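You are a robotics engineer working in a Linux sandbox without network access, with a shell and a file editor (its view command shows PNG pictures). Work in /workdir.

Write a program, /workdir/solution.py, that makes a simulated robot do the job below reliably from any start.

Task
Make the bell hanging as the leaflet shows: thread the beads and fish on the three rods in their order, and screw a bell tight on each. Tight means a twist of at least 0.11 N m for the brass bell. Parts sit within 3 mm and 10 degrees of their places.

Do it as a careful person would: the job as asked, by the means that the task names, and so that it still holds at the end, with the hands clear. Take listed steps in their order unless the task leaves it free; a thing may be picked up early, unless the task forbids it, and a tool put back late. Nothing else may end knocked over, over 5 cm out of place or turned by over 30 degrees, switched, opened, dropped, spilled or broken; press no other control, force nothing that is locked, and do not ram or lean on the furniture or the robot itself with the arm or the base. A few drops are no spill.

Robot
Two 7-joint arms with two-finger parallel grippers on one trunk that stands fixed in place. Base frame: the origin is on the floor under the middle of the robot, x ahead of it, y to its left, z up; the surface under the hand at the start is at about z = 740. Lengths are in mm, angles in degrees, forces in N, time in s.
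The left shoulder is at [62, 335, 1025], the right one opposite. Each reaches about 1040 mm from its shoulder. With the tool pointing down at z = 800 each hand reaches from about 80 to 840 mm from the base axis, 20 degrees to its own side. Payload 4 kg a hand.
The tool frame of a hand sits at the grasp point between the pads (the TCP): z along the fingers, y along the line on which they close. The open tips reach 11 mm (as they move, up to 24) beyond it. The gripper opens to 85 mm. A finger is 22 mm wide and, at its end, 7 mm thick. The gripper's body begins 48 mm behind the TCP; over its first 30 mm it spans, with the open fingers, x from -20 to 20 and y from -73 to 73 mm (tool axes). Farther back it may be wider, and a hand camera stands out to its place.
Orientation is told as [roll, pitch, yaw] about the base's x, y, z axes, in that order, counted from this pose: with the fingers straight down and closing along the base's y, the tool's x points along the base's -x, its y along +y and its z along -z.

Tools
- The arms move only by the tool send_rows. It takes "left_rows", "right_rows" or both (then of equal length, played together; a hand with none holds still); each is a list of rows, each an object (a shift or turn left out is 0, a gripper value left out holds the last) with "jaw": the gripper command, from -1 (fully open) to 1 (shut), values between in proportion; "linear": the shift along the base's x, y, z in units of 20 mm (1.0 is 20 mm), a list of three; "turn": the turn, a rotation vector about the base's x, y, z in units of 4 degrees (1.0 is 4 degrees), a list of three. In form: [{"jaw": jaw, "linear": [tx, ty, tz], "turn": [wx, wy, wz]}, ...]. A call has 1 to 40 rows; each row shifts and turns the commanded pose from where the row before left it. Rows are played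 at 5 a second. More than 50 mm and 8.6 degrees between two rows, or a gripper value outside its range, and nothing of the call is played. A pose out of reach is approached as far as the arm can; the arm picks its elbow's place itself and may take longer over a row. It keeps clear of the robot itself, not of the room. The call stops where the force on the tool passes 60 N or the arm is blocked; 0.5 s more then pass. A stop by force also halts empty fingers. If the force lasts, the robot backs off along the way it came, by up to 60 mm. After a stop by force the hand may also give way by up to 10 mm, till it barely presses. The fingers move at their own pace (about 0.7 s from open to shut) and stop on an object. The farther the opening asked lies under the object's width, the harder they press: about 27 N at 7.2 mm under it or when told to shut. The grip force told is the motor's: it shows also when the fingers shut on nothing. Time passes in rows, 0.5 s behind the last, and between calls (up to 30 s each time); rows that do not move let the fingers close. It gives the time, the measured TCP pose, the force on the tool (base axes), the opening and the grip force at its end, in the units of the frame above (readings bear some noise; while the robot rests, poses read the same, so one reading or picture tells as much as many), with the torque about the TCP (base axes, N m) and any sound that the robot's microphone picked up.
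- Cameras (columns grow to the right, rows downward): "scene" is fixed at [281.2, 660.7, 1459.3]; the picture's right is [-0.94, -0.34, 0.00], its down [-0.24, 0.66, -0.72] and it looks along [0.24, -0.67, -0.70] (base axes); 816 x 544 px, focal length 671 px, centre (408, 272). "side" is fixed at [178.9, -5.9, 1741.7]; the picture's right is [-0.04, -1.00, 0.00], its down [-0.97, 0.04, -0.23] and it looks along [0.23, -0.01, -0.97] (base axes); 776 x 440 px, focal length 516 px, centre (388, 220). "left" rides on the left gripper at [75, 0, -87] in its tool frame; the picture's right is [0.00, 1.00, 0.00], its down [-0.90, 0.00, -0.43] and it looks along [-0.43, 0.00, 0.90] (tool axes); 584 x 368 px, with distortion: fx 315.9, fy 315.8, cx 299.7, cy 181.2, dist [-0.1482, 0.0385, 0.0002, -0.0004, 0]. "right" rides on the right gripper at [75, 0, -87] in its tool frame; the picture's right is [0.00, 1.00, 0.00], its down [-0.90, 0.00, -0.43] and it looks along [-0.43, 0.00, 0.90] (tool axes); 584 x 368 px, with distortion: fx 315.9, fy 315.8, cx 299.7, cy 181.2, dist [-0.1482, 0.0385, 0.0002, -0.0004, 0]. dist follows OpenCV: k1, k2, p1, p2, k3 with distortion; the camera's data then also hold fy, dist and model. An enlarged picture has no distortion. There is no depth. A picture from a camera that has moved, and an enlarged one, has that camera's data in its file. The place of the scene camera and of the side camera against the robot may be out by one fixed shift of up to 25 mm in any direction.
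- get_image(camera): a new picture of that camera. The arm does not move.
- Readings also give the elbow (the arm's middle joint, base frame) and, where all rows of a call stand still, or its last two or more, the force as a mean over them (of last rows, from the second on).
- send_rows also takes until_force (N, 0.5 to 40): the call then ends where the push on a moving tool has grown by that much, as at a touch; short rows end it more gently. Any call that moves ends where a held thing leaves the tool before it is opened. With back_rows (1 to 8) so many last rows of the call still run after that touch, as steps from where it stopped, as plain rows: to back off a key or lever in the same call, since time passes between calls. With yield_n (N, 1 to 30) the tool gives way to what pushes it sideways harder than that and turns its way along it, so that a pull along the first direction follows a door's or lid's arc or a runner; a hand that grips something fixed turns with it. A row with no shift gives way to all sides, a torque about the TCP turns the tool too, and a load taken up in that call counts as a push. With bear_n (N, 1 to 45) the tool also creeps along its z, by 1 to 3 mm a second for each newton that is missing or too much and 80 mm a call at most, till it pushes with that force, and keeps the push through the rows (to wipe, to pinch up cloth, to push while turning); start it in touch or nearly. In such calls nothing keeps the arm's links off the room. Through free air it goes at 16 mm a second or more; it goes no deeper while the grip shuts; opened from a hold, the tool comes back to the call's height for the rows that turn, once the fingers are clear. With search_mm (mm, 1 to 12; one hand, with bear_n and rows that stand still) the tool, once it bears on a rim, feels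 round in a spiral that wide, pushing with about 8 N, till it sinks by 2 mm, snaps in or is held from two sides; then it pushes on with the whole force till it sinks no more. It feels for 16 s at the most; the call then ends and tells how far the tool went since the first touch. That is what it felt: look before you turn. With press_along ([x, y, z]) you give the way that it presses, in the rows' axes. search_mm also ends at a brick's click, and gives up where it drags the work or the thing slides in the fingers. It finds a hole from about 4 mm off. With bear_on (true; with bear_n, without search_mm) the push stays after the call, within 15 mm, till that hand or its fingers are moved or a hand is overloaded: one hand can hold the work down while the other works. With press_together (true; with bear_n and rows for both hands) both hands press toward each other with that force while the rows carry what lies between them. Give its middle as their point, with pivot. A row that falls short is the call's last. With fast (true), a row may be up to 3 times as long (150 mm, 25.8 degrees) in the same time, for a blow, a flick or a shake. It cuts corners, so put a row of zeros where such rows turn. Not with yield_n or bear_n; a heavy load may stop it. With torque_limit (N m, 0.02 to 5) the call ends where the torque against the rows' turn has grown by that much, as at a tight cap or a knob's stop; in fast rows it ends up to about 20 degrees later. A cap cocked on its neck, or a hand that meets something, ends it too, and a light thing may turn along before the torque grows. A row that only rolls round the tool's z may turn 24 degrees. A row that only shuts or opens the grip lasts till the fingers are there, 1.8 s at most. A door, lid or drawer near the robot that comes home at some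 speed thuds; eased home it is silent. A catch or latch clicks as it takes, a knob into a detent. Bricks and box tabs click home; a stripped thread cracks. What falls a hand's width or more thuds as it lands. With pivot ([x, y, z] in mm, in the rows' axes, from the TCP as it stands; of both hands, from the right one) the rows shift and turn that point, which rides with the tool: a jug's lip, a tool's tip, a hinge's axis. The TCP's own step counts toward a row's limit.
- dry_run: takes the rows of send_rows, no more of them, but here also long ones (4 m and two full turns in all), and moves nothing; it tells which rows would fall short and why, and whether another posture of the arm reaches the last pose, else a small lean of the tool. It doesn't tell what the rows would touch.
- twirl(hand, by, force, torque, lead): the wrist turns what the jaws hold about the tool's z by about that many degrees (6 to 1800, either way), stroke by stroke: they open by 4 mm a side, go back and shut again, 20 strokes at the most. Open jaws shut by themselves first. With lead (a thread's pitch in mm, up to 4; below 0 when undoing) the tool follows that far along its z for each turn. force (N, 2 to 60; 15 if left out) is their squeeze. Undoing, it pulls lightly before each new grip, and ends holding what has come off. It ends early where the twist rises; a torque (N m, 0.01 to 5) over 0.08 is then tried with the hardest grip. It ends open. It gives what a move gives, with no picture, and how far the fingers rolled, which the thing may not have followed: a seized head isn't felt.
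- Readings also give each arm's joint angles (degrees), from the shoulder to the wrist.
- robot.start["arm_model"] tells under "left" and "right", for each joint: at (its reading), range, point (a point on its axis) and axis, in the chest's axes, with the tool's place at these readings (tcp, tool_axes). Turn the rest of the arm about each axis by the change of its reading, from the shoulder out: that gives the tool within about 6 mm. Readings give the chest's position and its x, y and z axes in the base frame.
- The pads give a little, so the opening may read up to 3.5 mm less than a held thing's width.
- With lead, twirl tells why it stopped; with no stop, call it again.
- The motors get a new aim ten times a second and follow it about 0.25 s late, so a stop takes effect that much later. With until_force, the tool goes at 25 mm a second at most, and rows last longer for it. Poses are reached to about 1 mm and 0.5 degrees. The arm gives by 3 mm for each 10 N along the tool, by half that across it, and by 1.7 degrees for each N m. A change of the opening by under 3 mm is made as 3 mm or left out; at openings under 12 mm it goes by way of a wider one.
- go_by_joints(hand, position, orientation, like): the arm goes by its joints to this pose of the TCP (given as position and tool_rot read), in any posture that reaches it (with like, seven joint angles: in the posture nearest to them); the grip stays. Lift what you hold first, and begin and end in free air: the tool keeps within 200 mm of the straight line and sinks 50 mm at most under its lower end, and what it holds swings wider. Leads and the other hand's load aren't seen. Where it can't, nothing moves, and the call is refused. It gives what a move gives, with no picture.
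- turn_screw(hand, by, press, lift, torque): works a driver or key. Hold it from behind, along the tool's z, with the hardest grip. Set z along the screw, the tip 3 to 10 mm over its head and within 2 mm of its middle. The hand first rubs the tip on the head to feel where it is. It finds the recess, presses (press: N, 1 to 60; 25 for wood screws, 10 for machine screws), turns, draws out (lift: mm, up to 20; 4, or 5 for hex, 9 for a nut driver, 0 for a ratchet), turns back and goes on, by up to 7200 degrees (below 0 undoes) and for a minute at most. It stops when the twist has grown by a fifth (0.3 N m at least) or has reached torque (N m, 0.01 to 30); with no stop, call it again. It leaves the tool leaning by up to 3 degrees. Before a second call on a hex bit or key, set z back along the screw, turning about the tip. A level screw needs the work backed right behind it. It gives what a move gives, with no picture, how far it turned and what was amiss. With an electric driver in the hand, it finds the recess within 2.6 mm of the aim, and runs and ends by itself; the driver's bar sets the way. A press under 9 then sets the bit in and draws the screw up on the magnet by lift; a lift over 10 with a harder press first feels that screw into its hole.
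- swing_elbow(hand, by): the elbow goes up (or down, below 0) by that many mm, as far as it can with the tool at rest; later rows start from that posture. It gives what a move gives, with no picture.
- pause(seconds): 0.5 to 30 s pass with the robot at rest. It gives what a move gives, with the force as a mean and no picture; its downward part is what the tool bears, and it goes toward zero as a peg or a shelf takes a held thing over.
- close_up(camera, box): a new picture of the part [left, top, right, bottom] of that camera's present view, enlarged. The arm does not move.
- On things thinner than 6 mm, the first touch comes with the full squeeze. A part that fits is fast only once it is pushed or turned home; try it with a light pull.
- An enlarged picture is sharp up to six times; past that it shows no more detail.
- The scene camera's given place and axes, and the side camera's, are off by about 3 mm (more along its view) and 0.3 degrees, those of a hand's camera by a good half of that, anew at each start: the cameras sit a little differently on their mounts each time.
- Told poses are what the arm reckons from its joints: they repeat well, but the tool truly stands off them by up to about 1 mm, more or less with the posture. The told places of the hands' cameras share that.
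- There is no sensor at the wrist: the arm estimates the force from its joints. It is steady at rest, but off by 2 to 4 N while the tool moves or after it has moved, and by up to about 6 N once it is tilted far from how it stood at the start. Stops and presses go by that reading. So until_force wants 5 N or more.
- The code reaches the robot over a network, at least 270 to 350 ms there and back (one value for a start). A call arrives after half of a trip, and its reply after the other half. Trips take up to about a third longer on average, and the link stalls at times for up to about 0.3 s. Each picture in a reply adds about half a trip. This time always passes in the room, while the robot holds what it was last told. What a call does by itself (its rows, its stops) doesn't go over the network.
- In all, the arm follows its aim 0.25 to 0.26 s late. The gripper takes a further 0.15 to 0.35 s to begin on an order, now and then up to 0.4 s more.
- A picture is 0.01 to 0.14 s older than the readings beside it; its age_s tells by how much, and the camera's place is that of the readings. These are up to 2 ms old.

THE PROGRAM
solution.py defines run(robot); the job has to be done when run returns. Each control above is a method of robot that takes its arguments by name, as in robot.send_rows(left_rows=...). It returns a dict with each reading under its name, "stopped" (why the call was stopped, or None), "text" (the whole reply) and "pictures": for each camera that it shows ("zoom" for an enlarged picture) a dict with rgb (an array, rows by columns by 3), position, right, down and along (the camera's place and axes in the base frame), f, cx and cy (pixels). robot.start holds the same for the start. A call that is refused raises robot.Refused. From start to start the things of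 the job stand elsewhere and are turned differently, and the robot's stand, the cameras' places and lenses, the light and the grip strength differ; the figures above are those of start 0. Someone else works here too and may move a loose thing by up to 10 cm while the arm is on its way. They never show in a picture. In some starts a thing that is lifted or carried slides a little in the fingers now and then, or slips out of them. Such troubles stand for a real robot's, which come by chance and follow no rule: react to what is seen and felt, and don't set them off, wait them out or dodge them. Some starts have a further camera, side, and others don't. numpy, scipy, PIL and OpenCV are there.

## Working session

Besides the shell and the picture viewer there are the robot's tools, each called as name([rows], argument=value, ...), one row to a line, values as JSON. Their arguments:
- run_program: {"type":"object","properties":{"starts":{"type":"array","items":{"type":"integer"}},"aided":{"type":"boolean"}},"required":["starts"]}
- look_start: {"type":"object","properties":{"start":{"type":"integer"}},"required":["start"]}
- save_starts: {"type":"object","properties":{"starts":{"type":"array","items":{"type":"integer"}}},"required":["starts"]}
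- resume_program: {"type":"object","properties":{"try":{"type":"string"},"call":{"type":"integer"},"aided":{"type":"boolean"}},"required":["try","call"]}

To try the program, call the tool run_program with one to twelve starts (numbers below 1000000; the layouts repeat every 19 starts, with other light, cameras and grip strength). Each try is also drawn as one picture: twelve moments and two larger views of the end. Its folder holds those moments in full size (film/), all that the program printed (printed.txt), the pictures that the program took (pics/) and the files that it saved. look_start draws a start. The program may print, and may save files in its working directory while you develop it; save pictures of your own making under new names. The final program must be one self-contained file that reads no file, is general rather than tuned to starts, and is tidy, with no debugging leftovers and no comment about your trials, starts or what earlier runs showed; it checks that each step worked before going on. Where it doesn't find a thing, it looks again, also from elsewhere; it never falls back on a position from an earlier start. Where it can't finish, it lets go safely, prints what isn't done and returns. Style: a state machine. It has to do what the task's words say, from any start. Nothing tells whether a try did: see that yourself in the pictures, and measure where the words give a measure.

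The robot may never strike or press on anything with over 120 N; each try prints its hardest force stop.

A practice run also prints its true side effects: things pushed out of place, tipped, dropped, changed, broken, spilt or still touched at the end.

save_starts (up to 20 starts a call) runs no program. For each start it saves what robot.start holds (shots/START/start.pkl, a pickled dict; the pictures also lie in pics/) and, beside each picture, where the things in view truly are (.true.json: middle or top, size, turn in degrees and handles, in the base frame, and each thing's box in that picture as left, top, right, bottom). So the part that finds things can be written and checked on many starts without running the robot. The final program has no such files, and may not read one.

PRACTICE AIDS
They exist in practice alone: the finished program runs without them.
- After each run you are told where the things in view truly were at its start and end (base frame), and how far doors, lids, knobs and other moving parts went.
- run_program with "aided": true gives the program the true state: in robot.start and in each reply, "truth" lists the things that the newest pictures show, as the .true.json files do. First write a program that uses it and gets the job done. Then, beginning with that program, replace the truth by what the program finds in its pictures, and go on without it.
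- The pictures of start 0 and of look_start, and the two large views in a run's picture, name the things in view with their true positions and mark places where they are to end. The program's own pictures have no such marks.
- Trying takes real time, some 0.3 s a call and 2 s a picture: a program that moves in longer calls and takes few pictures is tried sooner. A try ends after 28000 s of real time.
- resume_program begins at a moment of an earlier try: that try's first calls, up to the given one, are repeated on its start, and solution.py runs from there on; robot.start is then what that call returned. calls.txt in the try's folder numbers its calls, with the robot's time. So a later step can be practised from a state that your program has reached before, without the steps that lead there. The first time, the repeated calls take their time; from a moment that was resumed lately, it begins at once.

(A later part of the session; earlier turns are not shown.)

```bash
cd /workdir && cat src/p3_find.py src/p3b_bench.py
```

```text
# ---------------------------------------------------------------- finding things

PAINT_HUES = {"red": (-12, 10), "orange": (11, 24), "gold": (23, 64), "green": (85, 165), "blue": (205, 240)}
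LEAST_SATURATION = np.array([(20, 0.42), (26, 0.58), (38, 0.58), (48, 0.45), (56, 0.36), (85, 0.33),
                             (165, 0.33), (205, 0.40)]).T     # by hue: highest where bare wood lies
KINDS = {"red bead": (BEAD, "red"), "yellow bead": (BEAD, "gold"), "white bead": (BEAD, "white"),
         "green fish": (FISH, "green"), "orange fish": (FISH, "orange"), "blue fish": (FISH, "blue"),
         "bell": (BELL, "gold")}
MAT_TINT = np.array([0.94, 1.0, 1.06])


def colour_maps(view, mat=None):
    """For each colour, how like it each pixel is: from -1 to 1, and 0 where the view is hidden.

    The mat, given by its corners, sets the white balance and the measure of what is dark.
    """
    rgb, dark = cv2.GaussianBlur(view.rgb, (0, 0), 0.8), 0.3
    on_mat = (view.veil < MAT_Z) & (mat is not None and view.mask(mat))
    pixels = rgb[on_mat][::5]
    pixels = pixels[np.ptp(pixels, axis=1) < 0.3 * pixels.max(1)]
    if len(pixels) > 800:
        grey = np.median(pixels, axis=0) / MAT_TINT
        dark = grey.mean()
        rgb = rgb * np.clip(dark / grey, 0.85, 1.18).astype(np.float32)
    hue, saturation, value = cv2.split(cv2.cvtColor(rgb, cv2.COLOR_RGB2HSV))
    scale, maps = view.scale(view.on_level(view.centre, MAT_Z)), {}
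    vivid = (saturation - np.interp(hue, *LEAST_SATURATION)) / 0.08
    speck = cv2.getStructuringElement(cv2.MORPH_ELLIPSE, (2 * int(2 * scale) + 1,) * 2)
    for name, (first, last) in PAINT_HUES.items():
        in_range = ((last - first) / 2 - np.abs(wrap(hue - (first + last) / 2))) / 3
        maps[name] = cv2.morphologyEx(np.minimum(vivid, in_range).astype(np.float32), cv2.MORPH_CLOSE, speck)
    light, pale = (value / dark - 1.45) / 0.2, rgb.min(2)
    ground = cv2.morphologyEx(pale, cv2.MORPH_OPEN, np.ones((int(30 * scale),) * 2))
    maps["paper"] = np.minimum(light, (0.17 - saturation) / 0.04)
    maps["white"] = np.minimum(maps["paper"], ((pale - ground) / (ground + 0.1) - 0.2) / 0.1)
    maps["wood"] = np.minimum(light, np.maximum(saturation - 0.25, value - 0.9) / 0.05)
    maps["dark"] = np.minimum(-light, (0.3 - saturation) / 0.05)
    maps["washed orange"] = np.minimum.reduce([(cv2.GaussianBlur(view.rgb[..., 0], (0, 0), 0.8) - 0.93) / 0.04,
                                               (saturation - 0.17) / 0.05, (24 - np.abs(hue - 35)) / 3])
    least, most = -1.0 * (view.veil <= BAR_Z), 1.0 * np.isfinite(view.veil)
    return {name: np.clip(m, least, most).astype(np.float32) for name, m in maps.items()}


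class Plan:
    """A map of the table from above: rows run along x, columns along y."""

    def __init__(self, low, high, cell):
        self.low, self.cell = np.array(low[:2], float), cell
        self.size = tuple(np.ceil((np.array(high[:2]) - self.low) / cell).astype(int))

    def places(self, z):
        rows, columns = np.indices(self.size) * self.cell
        return np.dstack([rows + self.low[0], columns + self.low[1], np.full(self.size, z)])

    def index(self, points):
        cells = np.round((np.asarray(points)[..., :2] - self.low) / self.cell).astype(int)
        return tuple(np.moveaxis(np.clip(cells, 0, np.array(self.size) - 1), -1, 0))

    def footprint(self, points):
        mask = np.zeros(self.size, np.uint8)
        corners = (points[:, 1::-1] - self.low[::-1]) / self.cell
        cv2.fillConvexPoly(mask, cv2.convexHull(np.round(16 * corners).astype(np.int32)), 1, shift=4)
        return mask > 0

    def mosaic(self, views, maps, z):
        """The mean of the views' maps over the level z."""
        places, total, count = self.places(z), 0.0, 1e-6
        for view, likeness in zip(views, maps):
            shown = view.shows(places)
            total, count = total + sample(likeness, view.project(places)) * shown, count + shown
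        return (total / count).astype(np.float32)

    def best_place(self, likeness, inner, outer, z, yaws):
        """Where the patch inner lies on the colour, with the rest of outer off it, and how well (to 1)."""
        half = self.cell * np.ceil(np.linalg.norm(outer, axis=1).max() / self.cell)
        around = Plan([-half, -half], [half + self.cell] * 2, self.cell)
        best = (-np.inf, None)
        for yaw in yaws:
            R = turn(Z, yaw)
            inside = around.footprint(inner @ R.T)
            rim = around.footprint(outer @ R.T) & ~inside
            kernel = (inside / inside.sum() - rim / rim.sum()) / 2
            scores = cv2.filter2D(likeness, -1, kernel.astype(np.float32), borderType=cv2.BORDER_CONSTANT)
            _, score, _, (column, row) = cv2.minMaxLoc(scores)
            if score > best[0]:
                best = (score, Pose(np.r_[self.low + self.cell * np.array([row, column]), z], R))
        return best[1], best[0]


@dataclass(eq=False)
class Part:
    kind: str
    pose: Pose
    share: float = 0.0
    merit: float = 0.0
    views: int = 0
    failures: int = 0

    @property
    def shape(self):
        return KINDS[self.kind][0]

    @property
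    def paint(self):
        return KINDS[self.kind][1]

    def points(self):
        return self.pose.to_base(self.shape.points)

    def tilt(self):
        return angle(self.pose.R[:, 2], Z)

    def fitted(self, views, doubt, **options):
        """This part, moved onto its edges in the views."""
        pose, found = fit([self.shape], self.pose, views, doubt, **options)
        return replace(self, pose=pose, share=found.share(), merit=found.merit(), views=len(views))

    def overlaps(self, other):
        """Whether the two are sightings of the same thing."""
        apart = np.linalg.norm((self.pose.p - other.pose.p)[:2])
        return self.paint == other.paint and apart < (17 if self.shape is other.shape is BEAD else 24)

    def silhouette(self, view, grow=0.0):
        """Its picture and grow mm round it, as far as that is not hidden."""
        masks = [view.mask(self.pose.to_base(piece), grow) for piece in self.shape.pieces]
        return np.any(masks, axis=0) & (view.veil < self.pose.p[2])

    def seen(self, view):
        """The share of it that lies in the open in this view."""
        return view.shows(self.points()[::7]).mean()

    def cover(self, view):
        """The share of what shows of it that has its colour."""
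        shown = self.silhouette(view)
        return (view.maps[self.paint][shown] > 0).sum() / max(shown.sum(), 1)

    def spill(self, view):
        """The share of its near surroundings that has its colour too."""
        around = self.silhouette(view, 6.0) & ~self.silhouette(view, 2.0)
        return (view.maps["paper" if self.paint == "white" else self.paint][around] > 0).sum() / max(around.sum(), 1)


def attitudes(shape):
    """The ways in which a part can lie, each with the pieces of it that show its colour then."""
    yaws = [turn(Z, yaw) for yaw in range(0, 360, 15)]
    if shape is FISH:
        turns = yaws + [R @ turn(X, 90) for R in yaws]
    elif shape is BELL:
        turns = [np.eye(3), turn(X, 180)] + [R @ turn(X, tilt) for R in yaws for tilt in (68, 88)]
    else:
        turns = [np.eye(3)] + [R @ turn(X, 90) for R in yaws[:12:2]]
    mouth_only = [(np.eye(3), shape.pieces[-1:])] if shape is BELL else []    # its wall mirrors the mat
    return [(R, shape.pieces) for R in turns] + mouth_only


def rest_height(shape, R):
    return -(shape.points @ R[2]).min()


def guesses(view, likeness, seed, kind, levels):
    """The part in each attitude, laid over the colour near the pixel seed, with the area (mm2) it gains."""
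    shape, half, shift = KINDS[kind][0], 40, 22
    scale = view.scale(view.on_level(seed, levels[0] + 12))
    steps = np.arange(-half - shift, half + shift + 1) * scale
    patch = sample(likeness, seed + np.dstack(np.meshgrid(steps, steps)))
    found = []
    for level, (R, pieces) in product(levels, attitudes(shape)):
        z = level + rest_height(shape, R)
        pose = Pose(view.on_level(seed, z), R)
        mask = np.zeros((2 * half + 1,) * 2, np.float32)
        for piece in pieces:
            corners = (view.project(pose.to_base(piece)) - seed) / scale + half
            cv2.fillConvexPoly(mask, cv2.convexHull(np.round(corners).astype(np.int32)), 1.0)
        _, area, _, place = cv2.minMaxLoc(cv2.matchTemplate(patch, mask, cv2.TM_CCORR))
        middle = view.on_level(seed + (np.array(place) - shift) * scale, z)
        found.append((area, Part(kind, Pose(middle, R))))
    return found


def distinct(parts, count, apart=np.inf):
    """The first few of these parts that differ plainly in kind or attitude, or lie that far apart."""
    def unlike(a, b):
        axes = (0, 2) if a.shape is FISH else (2,)
        return (a.kind != b.kind or np.linalg.norm(a.pose.p - b.pose.p) > apart
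                or any(angle(a.pose.R[:, k], b.pose.R[:, k]) > 25 for k in axes))

    kept = []
    for part in parts:
        if len(kept) < count and all(unlike(part, other) for other in kept):
            kept.append(part)
    return kept


def spot(view, levels_at):
    """For each loose part that shows in the view, the likeliest ways to read it, the best first."""
    found = []
    scale = view.scale(view.on_level(view.centre, MAT_Z))
    for paint in dict.fromkeys(paint for _, paint in KINDS.values()):
        likeness = view.maps[paint].copy()
        seeds = cv2.GaussianBlur(likeness, (0, 0), 3.5 * scale)
        for _ in range(12):
            _, strength, _, seed = cv2.minMaxLoc(seeds)
            if strength < 0.15:
                break
            cv2.circle(seeds, seed, int(18 * scale), -1.0, -1)
            options = sorted((guess for kind in KINDS if KINDS[kind][1] == paint
                              for guess in guesses(view, likeness, np.array(seed, float), kind, levels_at(view, seed))),
                             key=lambda guess: -guess[0])
            parts = [part for area, part in options if area > max(0.55 * options[0][0], 70)]
            parts = distinct([part for part in parts if part.tilt() < 1][:1] + parts, 5)
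            parts = sorted((part.fitted([view], (5, 5, 2, 5, 5, 10), reach=4, spacing=2.0) for part in parts),
                           key=lambda part: -part.merit)
            if parts and parts[0].merit > 0:
                taken = parts[0].silhouette(view, 4.0)
                likeness[taken], seeds[taken] = -1.0, -1.0
                if parts[0].seen(view) > 0.6 and parts[0].spill(view) < 0.25:
                    found.append([part for part in parts if part.merit > 0.3 * parts[0].merit])
    return found


def turned_to_hole(bead, view):
    """The bead, turned so that its hole lies on the darkest spot that it shows."""
    scale, middle = view.scale(bead.pose.p), view.project(bead.pose.p)
    steps = np.arange(-14, 14.1, 0.5)
    offsets = np.dstack(np.meshgrid(steps, steps))
    light = sample(view.tones, middle + offsets * scale)[..., 0] + 0.05
    pit = cv2.GaussianBlur(light, (0, 0), 2.5) / cv2.GaussianBlur(light, (0, 0), 7.0)
    within = np.linalg.norm(offsets, axis=2) < 7.0
    across = offsets[within][pit[within].argmin()] / 7.5
    axis = view.camera.R[:, :2] @ across + np.sqrt(1 - across @ across) * unit(view.camera.p - bead.pose.p)
    return replace(bead, pose=Pose(bead.pose.p, turn(swing(Z, axis))))


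def leaning(parts, views):
    """The parts, each tilted this way and that and then laid freely on the outline of its colour."""
    stencils = [copy(view) for view in views]
    for stencil in stencils:
        stencil.tones = cv2.merge([cv2.GaussianBlur(stencil.maps[parts[0].paint], (0, 0), 1.0) / 4 + 0.5] * 3)
    for part, axis in product(parts, (X, -X, Y, -Y)):
        pose = Pose(part.pose.p + 6 * Z, turn(axis, 20) @ part.pose.R)
        yield Part(part.kind, fit([Shape("outline", part.shape.pieces)], pose, stencils, (10, 10, 20, 30, 30, 20),
                                  reach=12, spacing=2.0)[0])


def measure(eyes, views):
    """The reading of a part that several views bear out best, placed by all of them together.

    eyes tells for each reading from where it was made, as its depth along that ray is in doubt.
    """
    def placed(parts):
        return max((part.fitted(views, doubt, spacing=spacing) for part in parts), key=lambda part: part.merit)

    readings = distinct(sorted(eyes, key=lambda part: -part.merit), 5, 5.0)
    spacing = 1.0 if views[-1].scale(readings[0].pose.p) > 2.5 else 2.0
    doubt, rises = ((5, 5, 5, 12, 12, 10), (0, -5, 5, -10, 10)) if len(views) > 1 else ((5, 5, 1, 8, 8, 10), (0,))
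    starts = []
    for part in readings:
        ray = part.pose.p - eyes[part]
        starts.append(Part(part.kind, max((part.pose.shifted(rise * ray / ray[2]) for rise in rises),
                                          key=lambda pose: match([part.shape], pose, views, 1.5, 2.0).share())))
    best = other = placed(starts)
    if best.shape is BEAD:
        other = turned_to_hole(best, views[-1]).fitted(views, doubt, reach=2, spacing=spacing)
    elif best.shape is FISH and best.share < 0.62 and len(views) > 1:
        other = placed(leaning(starts[:3], views))
    return max(best, other, key=lambda part: part.merit)
# ---------------------------------------------------------------- what is known of the table

def levelled(pose, z):
    return Pose(pose.p, turn(Z, heading(pose.R[:, 0]))).at_height(z)


def over(pose, size, point, margin=1.0):
    """Whether the point lies over the rectangle of that size, or within the margin beside it."""
    return bool(np.all(np.abs(pose.to_local(point)[:2]) < np.array(size) / 2 + margin))


def find_bar(view):
    """The bar's pose from a view of the whole table, or None."""
    plan = Plan((150, -600), (1000, 600), 3.0)
    red = plan.mosaic([view], [colour_maps(view)["red"]], BAR_Z)
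    pose, score = plan.best_place(red, rectangle(BAR_SIZE), rectangle(BAR_SIZE, 15), BAR_Z, range(-88, 90, 4))
    pose, found = fit([BAR, *ROD_SHAPES.values()], pose, [view], (10, 10, *FLAT, 4), reach=8, spacing=3)
    return levelled(pose, BAR_Z) if score > 0.5 and found.share() > 0.35 else None


class Bench:
    """The bar, what stands round it, the loose parts, and the parts on the rods."""

    def __init__(self, bar):
        self.bar, self.holder = bar, bar.at_height(HOLDER_Z)
        self.mat, self.leaflet, self.strips = None, None, []
        self.loose, self.stacks = [], {rod: [] for rod in RODS}
        self.plan = Plan(bar.p - [450, 650, 0], bar.p + [450, 650, 0], 1.0)

    def find_fixtures(self, views):
        """Finds the mat, the peg strips and the leaflet, which the last view faces; tells whether all showed."""
        self.holder = self.bar.at_height(HOLDER_Z)
        beside_bar = self.bar.at_height(MAT_Z).to_base(rectangle((220, 420)))
        maps = [colour_maps(view, beside_bar) for view in views]
        plan = Plan(self.bar.p - [400, 520, 0], self.bar.p + [400, 520, 0], 3.0)
        yaw, scores = heading(self.bar.R[:, 0]), []

        def mosaic(colour, z):
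            return plan.mosaic(views, [m[colour] for m in maps], z)

        def find_plate(likeness, size, z, yaws):
            pose, score = plan.best_place(likeness, rectangle(size), rectangle(size, 15), z, yaws)
            scores.append(score)
            pose = fit([plate(size)], pose, views, (5, 5, *FLAT, 3), reach=6, spacing=4)[0]
            return levelled(pose, z)

        self.mat = find_plate(mosaic("dark", MAT_Z), MAT_SIZE, MAT_Z, yaw + np.arange(-10, 11, 2))
        wood = mosaic("wood", STRIP_Z)
        wood[~plan.footprint(self.mat.to_base(rectangle(MAT_SIZE, -6)))] = -1
        self.strips = []
        for size, _, _ in STRIPS:
            self.strips.append(find_plate(wood, size, STRIP_Z, range(-88, 90, 4)))
            wood[plan.footprint(self.strips[-1].to_base(rectangle(size, 10)))] = -1
        lean = turn(Y, LEAFLET_LEAN - 90)
        z = LEAFLET_Z + (lean @ DRAWING_PLACE)[2]
        ink = plan.mosaic(views[-1:], [np.max([maps[-1][paint] for paint in PAINT_HUES], axis=0)], z)
        ink[self.mat.to_local(plan.places(z))[..., 0] < MAT_SIZE[0] / 2 + 20] = 0
        drawing, _ = plan.best_place(ink, rectangle(DRAWING_SIZE), rectangle(DRAWING_SIZE, 15), z,
                                     yaw + np.arange(-30, 31, 2))
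        sheet = fit([plate(DRAWING_SIZE)], Pose(drawing.p, drawing.R @ lean), views, (8, 8, *FLAT, 3),
                    drawing.R, reach=6, spacing=4)[0] @ Pose(-DRAWING_PLACE)
        self.leaflet, found = fit([LEAFLET], sheet, views, (5, 5, 2, 0.01, 3, 2), drawing.R, reach=6, spacing=5)
        return min(*scores, found.share()) > 0.35

    def levels_at(self, view, uv):
        """The heights at which a loose part that shows at this pixel may lie; it may have fallen on the work."""
        floors = [(self.bar, BAR_SIZE), (self.holder, HOLDER_SIZE),
                  *((pose, size) for pose, (size, _, _) in zip(self.strips, STRIPS)),
                  (self.mat, np.add(MAT_SIZE, 2 * MAT_RIM))]
        floor = next((pose.p[2] for pose, size in floors if over(pose, size, view.on_level(uv, pose.p[2] + 10))),
                     TABLE_Z)
        top = max((part.pose.p[2] + part.shape.half_height for part in self.threaded()), default=0)
        return [floor] + [z for z in np.arange(BAR_Z + 15, min(top, BAR_Z + 60), 14)
                          if over(self.bar, BAR_SIZE, view.on_level(uv, z + 10))]

    def rod_tip(self, rod):
        y, length = RODS[rod]
        return self.bar.to_base([0, y, length])

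    def seat(self, rod, shape, place=None):
        """Where a part belongs at this place on the rod (else on top), with a fish's head to the left."""
        height = sum(2 * part.shape.half_height for part in self.stacks[rod][:place]) + shape.half_height
        return self.bar @ Pose(np.array([0, RODS[rod][0], height]), turn(Z, -90))

    def threaded(self):
        return [part for stack in self.stacks.values() for part in stack]

    def skews(self):
        """For each fish on the rods, the topmost first: its rod, its place there, and how far it is turned."""
        return [(rod, place, wrap(heading(part.pose.R[:, 0]) - heading(self.bar.R[:, 0]) + 90))
                for rod, stack in self.stacks.items() for place, part in reversed(list(enumerate(stack)))
                if part.shape is FISH]

    def move_bar(self, bar):
        for part in self.threaded():
            part.pose = bar @ self.bar.inverse() @ part.pose
        self.bar = bar

    def bare_rod(self, rod):
        """What stands out of the rod over its parts."""
        filled = sum(2 * part.shape.half_height for part in self.stacks[rod])
        return rod_shape(*RODS[rod], min(filled, RODS[rod][1] - 2))

    def sight_bar(self, view, rods):
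        """Where the bar is by this view of it and of these rods with their parts; it may have been nudged."""
        def fitted(x, y, yaw):
            start = self.bar @ Pose(np.array([x, y, 0.0]), turn(Z, yaw))
            return fit([BAR, *work], start, [view], (3, 3, 0.5, 0.2, 0.2, 1.5), reach=4)

        work, onto_bar = [], self.bar.inverse()
        for rod in rods:
            pieces = [(onto_bar @ part.pose).to_base(piece) for part in self.stacks[rod] for piece in part.shape.pieces]
            work.append(Shape("work", self.bare_rod(rod).pieces + pieces))
        tries = [fitted(0, 0, 0)]
        if match(work, tries[0][0], [view], 0.6).share() < 0.35:
            tries += [fitted(*offset) for offset in product((-7, 0, 7), (-14, -7, 0, 7, 14), (-4, 0, 4))]
        return max(tries, key=lambda attempt: attempt[1].merit())[0]

    def sight_tip(self, rod, view):
        """Where the rod's tip is by this close view, or None if it isn't near its place. The bar follows it."""
        bar, found = fit([self.bare_rod(rod)], self.sight_bar(view, [rod]), [view], (0.7, 0.7, 0.3, 0.1, 0.1, 0.1),
                         reach=1.5, spacing=0.5)
        if found.share() < 0.5:
            return None
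        self.move_bar(levelled(bar, BAR_Z))
        return bar.to_base([0, *RODS[rod]])

    def sight_part(self, rod, place, view):
        """Measures how far a part on a rod is turned and how high it stands; tells whether it is there."""
        part = self.stacks[rod][place]
        seat = self.seat(rod, part.shape, place)
        seen = part.fitted([view], (0.7, 0.7, 2, 1, 1, 15))
        if part.shape is FISH and seen.share < 0.6:
            turned = (Part(part.kind, seat @ Pose(0 * Z, turn(Z, yaw))) for yaw in range(0, 360, 12))
            seen = max(seen, *(other.fitted([view], (0.7, 0.7, 1, 1, 1, 15)) for other in turned),
                       key=lambda other: other.merit)
        self.read_colours(view)
        if seen.share < 0.35 or seen.cover(view) < 0.33:
            return False
        height = seen.pose.p[2] if part.shape is BELL else seat.p[2]
        part.pose = levelled(Pose(seat.p, seen.pose.R), height)
        return True

    def solids(self, without):
        """All that stands on the table, but for the leaflet and the given parts, as convex sets of points."""
        yield from (self.bar.to_base(rectangle(size)) for size in (BAR_SIZE, RINGS_SIZE))
        yield self.holder.to_base(rectangle(HOLDER_SIZE))
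        yield from (self.bar.to_base(rod.points) for rod in ROD_SHAPES.values())
        if self.mat:
            yield self.mat.to_base(rectangle(MAT_SIZE, MAT_RIM))
        for pose, (size, pegs, height) in zip(self.strips, STRIPS):
            yield pose.to_base(rectangle(size))
            yield from (pose.to_base(ring(2.2, height, 8) + x * X) for x in pegs)
        for part in self.loose + self.threaded():
            if part not in without:
                yield from map(part.pose.to_base, part.shape.pieces)

    def read_colours(self, view):
        """Works out the view's colour maps. Washed-out orange counts only where it cannot be wood."""
        maps = view.maps = colour_maps(view, self.mat.to_base(rectangle(MAT_SIZE)))
        wooden = ~view.mask(self.mat.to_base(rectangle(MAT_SIZE, -4)))
        for pose, (size, _, _) in zip(self.strips, STRIPS):
            wooden |= view.mask(pose.to_base(block(size, STRIP_Z - MAT_Z)), 4)
        np.maximum(maps["orange"], maps["washed orange"], out=maps["orange"], where=~wooden)

    def hide_work(self, view):
        """Reads the view's colours, without what could pass for a loose part: the work and the leaflet."""
        view.hide(self.leaflet.to_base(LEAFLET.points), 2)
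        for size in (BAR_SIZE, RINGS_SIZE):
            view.hide(self.bar.to_base(block(size, 20, 2)), under=BAR_Z)
        for rod in RODS:
            view.hide(self.bar.to_base(self.bare_rod(rod).points), 2)
        for part in self.threaded():
            view.hide(part.points(), 3, under=part.pose.p[2] + 5)
        self.read_colours(view)
        view.maps["white"][view.mask(self.holder.to_base(block(HOLDER_SIZE, 21, 2)))] = 0
        for paint in ("red", "gold", "white"):
            view.maps[paint][view.veil > (0 if paint == "red" else BAR_Z)] = 0
        for part in self.threaded():
            view.maps[part.paint][view.mask(part.points(), 3)] = 0

    def update(self, views):
        """Brings the loose parts in line with new views."""
        sightings, covers = [], {}
        for view in views:
            self.hide_work(view)
            sightings += [(readings, view) for readings in spot(view, self.levels_at)]
            for part in self.loose:
                if part.seen(view) > 0.6:
                    covers[part] = max(covers.get(part, 0.0), part.cover(view))
        self.loose = [part for part in self.loose if covers.get(part, 1.0) > 0.25]
        sightings.sort(key=lambda sighting: -sighting[0][0].merit)
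        while sightings:
            first = sightings[0][0][0]
            eyes = {part: view.camera.p for readings, view in sightings if first.overlaps(readings[0])
                    for part in readings}
            eyes.update({old: eyes[first] for old in self.loose if first.overlaps(old)})
            sightings = [sighting for sighting in sightings if not first.overlaps(sighting[0][0])]
            showing = [view for view in views if first.seen(view) > 0.6]
            part = measure(eyes, showing)
            known = [old for old in self.loose if part.overlaps(old)]
            if len(showing) == 1 and any(old.views > 1 and old.fitted(showing, STILL).merit > 0.8 * part.merit
                                         for old in known):
                continue
            on_rod = any(np.linalg.norm((part.pose.p - self.rod_tip(rod))[:2]) < 8 for rod in RODS)
            if part.share > 0.38 and over(self.mat, MAT_SIZE, part.pose.p, 190) and not on_rod:
                part.failures = max((old.failures for old in known), default=0)
                self.loose = [old for old in self.loose if old not in known] + [part]


class Terrain:
    """How high things stand over each place of the table, widened by several margins."""

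    FINGER_MARGINS, TRAVEL_MARGIN = (5, 3, 1), 15
    TRAVEL_FLOOR = MAT_Z + 36       # a loose part may have been moved to anywhere

    def __init__(self, bench, without=()):
        self.plan = bench.plan
        heights = np.full(self.plan.size, TABLE_Z, np.float32)
        for points in bench.solids(without):
            np.maximum(heights, points[:, 2].max(), out=heights, where=self.plan.footprint(points))
        if bench.leaflet:
            sheet = bench.leaflet.shifted(3 * bench.leaflet.R[:, 2])
            under = self.plan.footprint(sheet.to_base(rectangle(LEAFLET_SIZE, 6) + LEAFLET_SIZE[0] / 2 * X))
            rise = (sheet.p - self.plan.places(0.0)[under]) @ sheet.R[:, 2] / sheet.R[2, 2]
            heights[under] = np.maximum(heights[under], rise)
        self.bare = heights
        self.heights = {m: cv2.dilate(heights, cv2.getStructuringElement(cv2.MORPH_ELLIPSE, (2 * m + 1,) * 2))
                        for m in self.FINGER_MARGINS}
        self.heights[self.TRAVEL_MARGIN] = cv2.dilate(np.maximum(heights, self.TRAVEL_FLOOR),
                                                      np.ones((2 * self.TRAVEL_MARGIN + 1,) * 2))

    def clearance(self, points, margin):
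        """How far the points could sink before they touch."""
        return float((points[:, 2] - self.heights[margin][self.plan.index(points)]).min())

    def room(self, tool, opening, width):
        """The margin that the fingers keep beside things at this pose; 0 where the hand does not fit."""
        fingers, body = map(tool.to_base, hand_points(opening, width))
        margin = next((m for m in self.FINGER_MARGINS if self.clearance(fingers, m) >= 2), 0)
        return margin if margin and self.clearance(body, 3) >= 3 else 0

    def raised_clear(self, tool, points):
        """The tool pose, raised if its points (tool frame) would come close to anything."""
        return tool.shifted(max(0.0, 8 - self.clearance(tool.to_base(points), 5)) * Z)

    def free_spots(self, near, count):
        """Bare places on the mat: the roomy ones near that point first."""
        room = cv2.distanceTransform((np.abs(self.bare - MAT_Z) < 1).astype(np.uint8), cv2.DIST_L2, 3)
        places = self.plan.places(MAT_Z)
        worth = np.where(room > 24, np.minimum(room, 70) - 0.1 * np.linalg.norm(places - near, axis=2), -np.inf)
        spots = []
        while len(spots) < count and np.isfinite(worth.max()):
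            row, column = np.unravel_index(worth.argmax(), worth.shape)
            spots.append(places[row, column])
            worth[max(row - 40, 0):row + 40, max(column - 40, 0):column + 40] = -np.inf
        return spots
```

```bash
cd /workdir && cat src/p4_arm.py src/p5_plan.py
```

```text
# ---------------------------------------------------------------- the arms

class Blocked(Exception):
    """A move did not get where it was meant to."""


class OutOfReach(Blocked):
    """The arm has no way to a pose."""


class Dropped(Exception):
    """The part has left the fingers."""


class Kinematics:
    """The arm's joints, to tell beforehand which poses it reaches and in what posture."""

    EASY = np.array([0.0, 20.0, -25.0, 85.0, 10.0, 80.0, 0.0])
    PULL = np.array([0.3, 0.3, 1.0, 0.0, 0.3, 0.3, 0.0])
    SPARE = np.array([10.0, 10.0, 10.0, 1.0, 10.0, 5.0, 15.0])

    def __init__(self, start, side):
        model = start["arm_model"][side]
        chest = Pose(np.array(start["chest position"]), np.array(start["chest axes"]).T)
        self.at = np.array(model["at"])
        self.low, self.high = np.array(model["range"]).T
        self.points = chest.to_base(model["point"])
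        self.axes = unit(np.array(model["axis"]) @ chest.R.T)
        self.tool = chest @ Pose(np.array(model["tcp"]), np.array(model["tool_axes"]).T)
        self.shoulder = self.points[1]
        self.hand_length = np.linalg.norm(self.points[5] - self.tool.p)
        self.span = (np.linalg.norm(self.points[3] - self.points[1])
                     + np.linalg.norm(self.points[5] - self.points[3]))
        self.roll_per_yaw = float(np.sign(self.axes[6] @ Z))

    def forward(self, q):
        moved = Pose(np.zeros(3))
        points, axes = np.empty((7, 3)), np.empty((7, 3))
        for i in range(7):
            points[i], axes[i] = moved.to_base(self.points[i]), moved.R @ self.axes[i]
            R = turn(axes[i], q[i] - self.at[i])
            moved = Pose(points[i] - R @ points[i], R) @ moved
        return moved @ self.tool, points, axes

    def stretch(self, pose):
        """The distance from shoulder to wrist at this tool pose."""
        return np.linalg.norm(pose.backed(self.hand_length).p - self.shoulder)

    def within_reach(self, pose):
        """The pose, moved level toward or away from the shoulder if the arm could not take it up."""
        wrist = pose.backed(self.hand_length).p - self.shoulder
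        stretch = np.clip(np.linalg.norm(wrist), 290.0, self.span - 4)
        level = np.sqrt(max(stretch ** 2 - wrist[2] ** 2, 0.0)) * unit(wrist[:2])
        return pose.shifted(np.r_[level - wrist[:2], 0.0])

    def strain(self, pose):
        """How near its limits the arm is at this pose: 0 at ease, infinite where it does not reach."""
        stretch = self.stretch(pose)
        q = self.solve(pose) if stretch < self.span - 2 else None
        if q is None:
            return np.inf
        return (max(0.0, stretch - self.span + 30) / 15 + max(0.0, 350 - stretch) / 40
                + max(0.0, abs(q[6]) - 125) / 15 + max(0.0, abs(q[5]) - 100) / 10 + max(0.0, 15 - q[5]) / 20)

    def solve(self, pose):
        """Joint angles for this tool pose in an easy posture, or None."""
        wrist = pose.backed(self.hand_length).p
        if not 250 < self.stretch(pose) < self.span + 5 or wrist[0] < 150:
            return None
        q = self.EASY.copy()
        q[0] = np.sign(self.axes[0] @ Z) * heading(wrist - self.shoulder) - 15
        yaw_error = pose.lean_and_yaw()[1] - self.forward(q)[0].lean_and_yaw()[1]
        q[6] = self.roll_per_yaw * wrap(yaw_error)
        low, high = self.low + self.SPARE, self.high - self.SPARE
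        for _ in range(40):
            tool, points, axes = self.forward(q)
            error = np.r_[pose.p - tool.p, 4 * turn_of(pose.R @ tool.R.T)]
            J = np.r_[np.radians(np.cross(axes, tool.p - points)).T, 4 * axes.T]
            q[6] = wrap(q[6])
            inside = np.clip(q, low + 4, high - 4)
            cramped = (inside != q) & (np.arange(7) != 3)
            pull = 1e-3 * np.where(cramped, 30.0, self.PULL) + 1e-4
            aim = np.where(cramped, inside, np.where(self.PULL > 0, self.EASY, q))
            step = np.linalg.solve(J.T @ J + np.diag(pull), J.T @ error + pull * (aim - q))
            q += step * min(1.0, 25.0 / np.abs(step).max())
            q[3] = max(q[3], self.low[3])
            if np.abs(step).max() < 0.2:
                break
        fits = np.linalg.norm(error) < 2.5 and np.all((q > low) & (q < high))
        return q if fits else None


class Arm:
    """One arm with its gripper and camera."""

    def __init__(self, robot, side):
        self.robot, self.side, self.sign = robot, side, 1 if side == "left" else -1
        self.joints = Kinematics(robot.start, side)
        self.lens = robot.start["pictures"][side]
        self.take(robot.start, resync=True)
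        axes = np.array([self.lens[name] for name in ("right", "down", "along")], float).T
        self.mount = self.pose.inverse() @ Pose(np.array(self.lens["position"], float), axes)
        self.load = np.zeros((0, 3))

    def take(self, reply, resync=False):
        """Keeps the readings of a reply."""
        self.reply = reply
        R = Rotation.from_euler("xyz", self.reading("tool_rot"), degrees=True).as_matrix()
        self.pose = Pose(self.reading("position"), R @ TOOL_DOWN)
        self.q = self.reading("joint angles")
        self.gap = float(self.reading("finger_gap"))
        if resync or reply["stopped"]:
            self.aim = self.pose
        return reply["stopped"]

    def reading(self, name):
        return np.array(self.reply[f"{self.side}_{name}"], float)

    def rows(self, poses):
        return [{"linear": ((b.p - a.p) / 20).tolist(), "turn": (turn_of(b.R @ a.R.T) / 4).tolist()}
                for a, b in zip([self.aim] + poses, poses)]

    def send(self, rows, **options):
        stopped = self.take(self.robot.send_rows(**{f"{self.side}_rows": rows}, **options))
        if stopped and "left the tool" in stopped:
            raise Dropped
        return stopped

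    def play(self, poses, **options):
        """Follows the poses; returns why the arm stopped early, or None."""
        for first in range(0, len(poses), 40):
            batch = poses[first:first + 40]
            rows = self.rows(batch)
            self.aim = batch[-1]
            stopped = self.send(rows, **options)
            if not stopped and np.linalg.norm(self.pose.p - self.aim.p) > 4:
                stopped = self.send([{}] * 3)
            if not stopped and np.linalg.norm(self.pose.p - self.aim.p) > 6:
                self.aim, stopped = self.pose, "fell short"
            if stopped:
                return stopped
        return None

    def line(self, pose, step=25.0, **options):
        return self.play(between(self.aim, pose, step), **options)

    def settle(self, pose):
        """Goes to a nearby pose and takes out most of what the arm lands beside it."""
        stopped = self.line(pose)
        for _ in range(2):
            error = pose.p - self.pose.p
            if stopped or np.abs(error[:2]).max() < 0.4:
                break
            stopped = self.line(self.aim.shifted(0.6 * error))
        return stopped

    def set_gap(self, gap):
        return self.send([{"jaw": float(np.clip(1 - 2 * gap / 85.0, -1, 1))}])

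    def twirl(self, degrees, torque):
        lead = float(np.copysign(THREAD_PITCH, degrees))
        return self.take(self.robot.twirl(hand=self.side, by=degrees, lead=lead, torque=torque), resync=True)

    def points(self):
        """The hand as it stands, with what it holds, in the tool frame."""
        gap = 5 * round(self.gap / 5)
        return np.vstack([*hand_points(gap, gap), self.load])

    def route(self, goal, terrain):
        """Poses that lead to the goal: straight up, across just clear of the terrain, straight down."""
        q = self.joints.solve(goal)
        if q is None:
            raise OutOfReach("no posture there")
        short = wrap(goal.lean_and_yaw()[1] - self.aim.lean_and_yaw()[1])
        by_wrist = self.joints.roll_per_yaw * (q[6] - self.q[6])
        way = [self.aim] + between(self.aim, goal, 28, short + 360.0 * round((by_wrist - short) / 360.0))
        if terrain is not None:
            points, order = self.points(), np.arange(len(way))
            apart = np.abs(order[:, None] - order)
            for _ in range(2):
                way = [self.joints.within_reach(pose) for pose in way]
                need = np.array([pose.p[2] + 15 - terrain.clearance(pose.to_base(points), terrain.TRAVEL_MARGIN)
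                                 for pose in way])
                floor = (need - 25 * np.maximum(apart - 1, 0)).max(1)
                way = [pose.at_height(max(pose.p[2], z)) for pose, z in zip(way, floor)]
        way = [self.joints.within_reach(pose) for pose in way]
        poses = []
        for a, b in zip([self.aim] + way, way + [goal]):
            poses += between(a, b, 40) + [b] * (b is way[0] or b is way[-1] or b is goal)
        return poses

    def reaches(self, poses):
        """Whether the robot itself finds that it can follow the poses."""
        rows = self.rows(poses[::-1][::len(poses) // 40 + 1][::-1])
        return "fall short" not in self.robot.dry_run(**{f"{self.side}_rows": rows})["text"]

    def fly(self, goal, terrain):
        """Travels to the goal, by way of a fresh posture if the present one does not get there."""
        poses = self.route(goal, terrain)
        if not self.reaches(poses):
            self.go_home(terrain)
            poses = self.route(goal, terrain)
            if not self.reaches(poses):
                raise OutOfReach("no way there")
        stopped = self.play(poses)
        if not stopped and np.linalg.norm(self.pose.p - goal.p) > 2.5:
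            self.aim = self.pose
            stopped = self.line(goal)
        if stopped:
            raise Blocked(stopped)

    def go_home(self, terrain=None):
        """Takes up an easy posture, high over this arm's side of the table."""
        home = Pose(np.array([400.0, 280.0 * self.sign, 1100.0]), tool_turn(90 * self.sign))
        if terrain is not None:
            self.play(self.route(home, terrain))
        if self.pose.p[2] < 1000:
            self.line(self.joints.within_reach(self.pose.at_height(1050)), 40)
        easy = self.joints.solve(home)
        if not self.turn_joints(easy):      # a flipped wrist comes round only in small stages
            for q in np.linspace(self.q, easy, 10)[1:-1]:
                self.turn_joints(q)
            if not self.turn_joints(easy):
                raise Blocked("no way to an easy posture")

    def turn_joints(self, q):
        """Goes by the joints to this posture, with the hand kept high; tells whether the robot found a way."""
        pose = self.joints.forward(q)[0]
        angles = Rotation.from_matrix(pose.R @ TOOL_DOWN).as_euler("xyz", degrees=True)
        try:
            reply = self.robot.go_by_joints(hand=self.side, position=pose.at_height(max(pose.p[2], 1040)).p.tolist(),
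                                            orientation=angles.tolist(), like=q.tolist())
        except self.robot.Refused:
            return False
        return not self.take(reply, resync=True)

    def drifted(self):
        """Whether the arm has worked itself into a posture far from the easy one for its pose."""
        easy = self.joints.solve(self.pose)
        return easy is not None and np.abs(self.q - easy)[3:].max() > 35

    def park(self, terrain):
        self.fly(Pose(np.array([360.0, 480.0 * self.sign, 1080.0]), tool_turn(90 * self.sign)), terrain)

    def pose_to_see(self, point, distance, R, off_axis=(0.0, 0.0)):
        """The tool pose with axes R that has the point at that distance from the camera.

        off_axis is how far right and down of the picture's middle it is to show, in degrees.
        """
        ray = unit(np.r_[np.tan(np.radians(off_axis)), 1.0])
        return Pose(point - R @ self.mount.to_base(distance * ray), R)

    def picture(self, point=None, radius=None):
        """An enlarged picture that shows a ball around the point, or else the whole view."""
        height, width = self.lens["rgb"].shape[:2]
        box = np.array([0.0, 0.0, width, height])
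        if point is not None:
            seen = (self.pose @ self.mount).to_local(point)
            x = seen[:2] / seen[2]
            k1, k2 = self.lens["dist"][:2]
            middle = (x * (1 + k1 * (x @ x) + k2 * (x @ x) ** 2) * self.lens["f"]
                      + [self.lens["cx"], self.lens["cy"]])
            half = np.array([width / height, 1.0]) * np.clip(
                radius * self.lens["f"] / seen[2], height / 12, height / 2)
            middle = np.clip(middle, half, box[2:] - half)
            box = np.r_[middle - half, middle + half]
        picture = self.robot.close_up(camera=self.side, box=[int(round(b)) for b in box])["pictures"]["zoom"]
        return View(picture, self.pose, self.gap, self.mount)


# ---------------------------------------------------------------- choosing grips and places

MOST_LEAN = 55.0            # of the tool from the vertical
MOST_SLANT = 30.0           # of the tool from a part's hole, for threading
BELL_SEAT = 3.0             # a bell stands this much higher before it is screwed on
RELAY_COST = 9.0            # of setting a part down and taking it anew
STRAIGHTEDGE = 41.0         # the opening at which the finger tips meet a fish's head and tail
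PUSH = 45                   # how far a part that can't be gripped is pushed
ROOM_COST = {5: 0.0, 3: 0.7, 1: 3.0, 0: np.inf}


@dataclass
class Hold:
    """How a part sits in the hand."""
    shape: Shape
    held: Pose               # the part in the tool frame
    width: float
    opening: float

    def upright(self):
        """The same hold, with the end of the hole that faces the palm as the part's top where it has two."""
        if self.shape is BELL or self.held.R[2, 2] <= 0:
            return self
        return replace(self, held=Pose(self.held.p, self.held.R @ turn(X, 180)))

    def slant(self):
        return angle(self.held.R[:, 2], -Z)

    def tool_for(self, part_pose):
        return part_pose @ self.held.inverse()

    def hover(self, part_pose, tip):
        """The tool pose from which the camera sees the part and, just below and beside it, a rod's tip."""
        tool = self.tool_for(part_pose.at_height(tip[2] + self.shape.half_height + 12))
        overhang = (self.shape.points @ self.held.R[0]).max()
        return tool.shifted(-(overhang + 13) * unit(tool.R[:, 0] * [1, 1, 0]))

    def threadable(self):
        """Whether it can go on a rod as it is held; a fish has to be held by its sides."""
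        return self.slant() < MOST_SLANT + 1 and abs(self.width - self.shape.width) < 1

    def least_fall(self, attitude):
        """How far over the mat the part is, in this attitude, when the hand is just clear of it."""
        tool = self.tool_for(Pose(rest_height(self.shape, attitude) * Z, attitude))
        if angle(tool.R[:, 2], -Z) > MOST_LEAN:
            return np.inf
        fingers, body = (tool.to_base(points)[:, 2].min() for points in hand_points(self.opening, self.width))
        return max(0.5, 2.2 - fingers, 3.2 - body)

    def resting_attitude(self):
        """How the part can be set down from this hold, or None.

        If possible it stands, or leans so little that it rights itself; else it lies on its side.
        """
        excess = max(0.0, self.slant() - MOST_LEAN + 0.1)
        toward_upright = turn(unit(np.cross(-self.held.R[2], Z)), excess)
        if excess < (5 if self.shape is BELL else 18) and self.least_fall(toward_upright) < 5:
            return toward_upright
        on_side = turn(swing(unit(self.held.R[2] * [self.shape is not FISH, 1, 0]), -Z))
        return on_side if self.least_fall(on_side) < 6 else None


@dataclass
class Grip:
    arm: Arm
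    part: Part
    rod: str                 # None for a part that is only to be moved out of the way
    tool: Pose
    hold: Hold
    cost: float


@dataclass
class Pinch:
    """A line along which the pads can close on a part, in the part's frame."""
    closing: np.ndarray
    width: float
    middle: np.ndarray
    depths: tuple            # how far the tips may reach past the middle, the best first
    sides: tuple = (0, 3, -3, 6, -6)
    least_slant: float = 0.0


def pinches(shape):
    if shape is FISH:
        return [pinch for s in (1, -1) for pinch in (
            Pinch(s * Y, 14.0, 2 * X, (2, -1, -4, -7), (0, 4, -4, 9, -9)),
            Pinch(s * Z, 29.0, 0 * X, (5, 3, 1, -1.5, -3.5), (0, 5, -5, 11, -11, 16, -16)),
            Pinch(s * X, FISH_LENGTH, FISH_MIDDLE, (5, 3, 1, -1.5, -3.5), (0,), 65),
            Pinch(s * X, FISH_LENGTH, FISH_MIDDLE, (14, 12), (0, 5, -5)))]
    middle, depths = (9 * Z, (9, 6, 3)) if shape is BELL else (0 * Z, (5, 3.5, 2))
    return ([Pinch(s * Z, 2 * shape.half_height, 0 * Z, (5, 3, 1)) for s in (1, -1)]
            + [Pinch(turn(Z, a) @ Y, shape.width, middle, depths) for a in range(0, 360, 15)])


def approaches(part):
    """The ways in which the hand can come at the part, cheapest first: cost, tool axes (part frame), pinch."""
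    found = []
    for pinch in pinches(part.shape):
        closing = pinch.closing
        for slant in range(-180, 180, 10) if abs(part.pose.R[2] @ closing) < 0.5 else ():
            along = turn(closing, slant) @ (Y if closing[2] else -Z)
            lean, off_hole = angle(part.pose.R @ along, -Z), angle(along, -Z)
            if part.shape is not BELL:
                off_hole = min(off_hole, 180 - off_hole)
            if lean <= MOST_LEAN and off_hole >= pinch.least_slant:
                found.append((lean / 20 + off_hole / 14, np.c_[np.cross(closing, along), closing, along], pinch))
    return sorted(found, key=lambda approach: approach[0])


def holds(part, R, pinch):
    """The holds of one approach, cheapest first: cost, tool pose, hold.

    They differ by where the part comes to lie on the pads, and by the opening.
    """
    options = [(0.4 * (pinch.depths[0] - depth) + 0.25 * abs(side) + (11 - spare) / 3, depth, side, spare)
               for depth in pinch.depths for side in pinch.sides for spare in (11, 7)]
    for cost, depth, side, spare in sorted(options):
        tool = Pose(pinch.middle + R @ [side, 0, depth - tip_reach(pinch.width)], R)
        yield cost, part.pose @ tool, Hold(part.shape, tool.inverse(), pinch.width, pinch.width + spare).upright()


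class Planner:
    """Chooses how to take a part, and how to stand the hand to thread it or set it down."""

    def __init__(self, bench, arms):
        self.bench, self.arms = bench, arms
        self.shunned = []        # arms, each with a tool pose at which a grip or a move has failed

    @staticmethod
    def turning(arm, tool):
        """A small cost for turning the hand away from how it stands."""
        return np.linalg.norm(turn_of(tool.R @ arm.pose.R.T)) / 200

    def strain(self, arm, tool):
        """The arm's strain at this pose and on the last of the way there; infinite near a shunned pose."""
        if any(other is arm and np.linalg.norm(pose.p - tool.p) < 60
               and np.linalg.norm(turn_of(pose.R @ tool.R.T)) < 35 for other, pose in self.shunned):
            return np.inf
        return max(arm.joints.strain(tool), arm.joints.strain(tool.backed(60)))

    def threading(self, arm, hold, rod, terrain):
        """Where the part is to be let go on the rod, and the cost; None if it can't be threaded so."""
        hold = replace(hold, held=Pose(hold.held.p * [1, 0, 1], hold.held.R))
        seat = self.bench.seat(rod, hold.shape).shifted((BELL_SEAT if hold.shape is BELL else 0.8) * Z)
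        tip = self.bench.rod_tip(rod)
        slide = tip[2] - seat.p[2] + hold.shape.half_height
        best = (None, np.inf)
        turned = [seat @ Pose(np.zeros(3), turn(Z, yaw)) for yaw in range(0, 1 if hold.shape is FISH else 360, 20)]
        for pose in sorted(turned, key=lambda pose: self.turning(arm, hold.tool_for(pose))):
            tool = hold.tool_for(pose)
            cost = self.turning(arm, tool)
            if cost < best[1] - 0.2:
                rise = next((rise for rise in np.arange(0, max(slide - 12, 1), 3.0)
                             if terrain.room(tool.shifted(rise * Z), hold.opening, hold.width) >= 3), np.inf)
                cost += rise / 30
            if cost < best[1] - 0.2:
                cost += arm.joints.strain(tool.shifted((slide + 8) * Z))
            if cost < best[1] - 0.2:
                cost += arm.joints.strain(hold.hover(pose, tip)) / 2
            if cost < best[1] - 0.2:
                best = (pose.shifted(rise * Z), cost)
        return best

    def setting_down(self, arm, kind, hold, rod, terrain):
        """A pose for the part on a free spot of the mat, from where it can be taken on toward the rod, or None."""
        attitude = hold.resting_attitude()
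        if attitude is None:
            return None
        fall, options = hold.least_fall(attitude), []
        for rank, spot in enumerate(terrain.free_spots(np.array([420.0, 0.0, MAT_Z]), 8)):
            for yaw in range(0, 360, 30):
                pose = Pose(spot + (rest_height(hold.shape, attitude) + fall) * Z, turn(Z, yaw) @ attitude)
                tool = hold.tool_for(pose)
                cost = 0.5 * rank + self.turning(arm, tool) + ROOM_COST[terrain.room(tool, hold.opening, hold.width)]
                if np.isfinite(cost):
                    options.append((cost + self.strain(arm, tool), pose))
        poses = [pose for cost, pose in sorted(options, key=lambda option: option[0]) if np.isfinite(cost)]
        for pose in poses[:24:3] if rod else ():
            onward = self.grip(Part(kind, pose.shifted(-fall * Z)), rod, arm)
            if onward and onward.cost < (RELAY_COST if attitude[2, 2] > 0.5 else 2 * RELAY_COST + 3):
                return pose
        return poses[0] if poses else None

    def twirling(self, bell, busy_arm):
        """The arm and the tool pose for turning a bell: upright, or leaning the least that brings it in reach."""
        for lean, arm in product(np.arange(0, 6, 0.5), sorted(self.arms, key=lambda arm: arm is not busy_arm)):
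            outward = unit((bell.pose.p - arm.joints.shoulder) * [1, 1, 0])
            R = turn(np.cross(outward, Z), lean) @ tool_turn(90 * arm.sign)
            tool = Pose(bell.pose.p + 9 * Z, R).backed(6)
            if np.isfinite(arm.joints.strain(tool.backed(25))):
                return arm, tool
        raise OutOfReach("no arm gets over the bell")

    def straightening(self, rod, pose, busy_arm):
        """The arm, and its tool poses before and at the touch, that lay both finger tips on a fish's side.

        The fish, on this rod, is to end at that pose.
        """
        terrain, options = Terrain(self.bench, self.bench.stacks[rod]), []
        for lean, side, camera in product((55, 45), (1, -1), (1, -1)):
            R = tool_turn(90 * side * camera, camera * lean)
            edge = R @ [-11 * camera, 0, tip_reach(STRAIGHTEDGE)]
            tools = [pose @ Pose(FISH_MIDDLE - side * (FISH.width / 2 + away) * Y - edge, R) for away in (30, 0)]
            room = min(terrain.room(tool, STRAIGHTEDGE, STRAIGHTEDGE) for tool in tools)
            for arm in self.arms if room else ():
                cost = ROOM_COST[room] + max(map(arm.joints.strain, tools)) + (55 - lean) / 10 + (arm is not busy_arm)
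                options.append((cost, arm, tools))
        cost, arm, tools = min(options, key=lambda option: option[0], default=(np.inf, None, None))
        if np.isinf(cost):
            raise OutOfReach("no hand gets at the fish")
        return arm, *tools

    def free_ways(self, part, terrain):
        """The level shifts along which the part can slide, those that end near a free spot first."""
        def jam(shift):
            return np.mean(points[:, 2] + 3 < terrain.bare[terrain.plan.index(points + shift)])

        points, spots, shifts = part.points(), np.array(terrain.free_spots(part.pose.p, 8)), []
        for way in ring(1.0, 0.0, 24):
            free = list(takewhile(lambda along: jam(along * way) < jam(0) + 0.05, range(5, PUSH + 1, 5)))
            shifts += [along * way for along in free[2:][-1:]]
        return sorted(shifts, key=lambda shift: np.linalg.norm(spots - part.pose.p - shift, axis=1).min())

    def pushing(self, part, busy_arm):
        """The arm, and its tool poses from and to which the shut fingers push the part into the open, or None."""
        with_part, terrain = Terrain(self.bench), Terrain(self.bench, [part])
        for shift, side, lean, yaw in product(self.free_ways(part, terrain), (0, 0.4, -0.4, 0.8, -0.8),
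                                              (0 * X, -Y, X, -X), range(0, 360, 90)):
            way = Pose(part.pose.p, turn(Z, heading(shift))).at_height(part.points()[:, 2].max() - 6)
            R, across = way.R @ turn(lean, 30) @ tool_turn(yaw), way.to_local(part.points())[:, 1]
            aside = np.interp(side, (-1, 1), (across.min(), across.max()))
            starts = (Pose(way.to_base([-back, aside, 0]), R).backed(tip_reach(0)) for back in range(16, 56, 4))
            start = next((tool for tool in starts if with_part.room(tool, 0, 0)), None)
            if start and all(with_part.room(start.backed(back), 0, 0) for back in (15, 35)):
                path = [start.shifted(along * (shift + 4 * unit(shift))) for along in (0.25, 0.5, 0.75, 1)]
                for arm in sorted(self.arms, key=lambda arm: arm is not busy_arm):
                    if (all(terrain.room(tool, 0, 0) for tool in path)
                            and self.strain(arm, start) + arm.joints.strain(path[-1]) < 4):
                        return arm, start, path[-1]
        return None

    def grip(self, part, rod, busy_arm):
        """The cheapest grip that brings the part toward the rod (or to a free spot, with no rod), or None."""
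        terrain, best, least, onward = Terrain(self.bench, [part]), None, np.inf, {}

        def onward_cost(arm, hold):
            axes = hold.held.R if hold.shape is FISH else hold.held.R[:, 2]
            key = (arm, hold.opening, *np.round(np.r_[hold.held.p, axes.ravel()], 1))
            if key not in onward:
                direct = self.threading(arm, hold, rod, terrain)[1] if rod and hold.threadable() else np.inf
                attitude = hold.resting_attitude()
                by_way_of_mat = np.inf if attitude is None else RELAY_COST * (1 if attitude[2, 2] > 0.5 else 2)
                onward[key] = min(direct, by_way_of_mat)
            return onward[key]

        for approach_cost, R, pinch in approaches(part):
            strains = {}
            for hold_cost, tool, hold in holds(part, R, pinch):
                if approach_cost + hold_cost + (0 if rod and hold.threadable() else RELAY_COST) > least:
                    break
                room = min(terrain.room(tool.backed(back), hold.opening, hold.width) for back in (0, 15, 35))
                for arm in self.arms if room else ():
                    cost = (approach_cost + hold_cost + ROOM_COST[room] + self.turning(arm, tool)
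                            + (arm is not busy_arm) + max(0.0, -arm.sign * tool.p[1] - 100) / 60)
                    if cost < least and arm not in strains:
                        strains[arm] = self.strain(arm, tool)
                    if cost < least and cost + strains[arm] < least:
                        cost += strains[arm] + onward_cost(arm, hold)
                        if cost < least:
                            best, least = Grip(arm, part, rod, tool, hold, cost), cost
        return best
```

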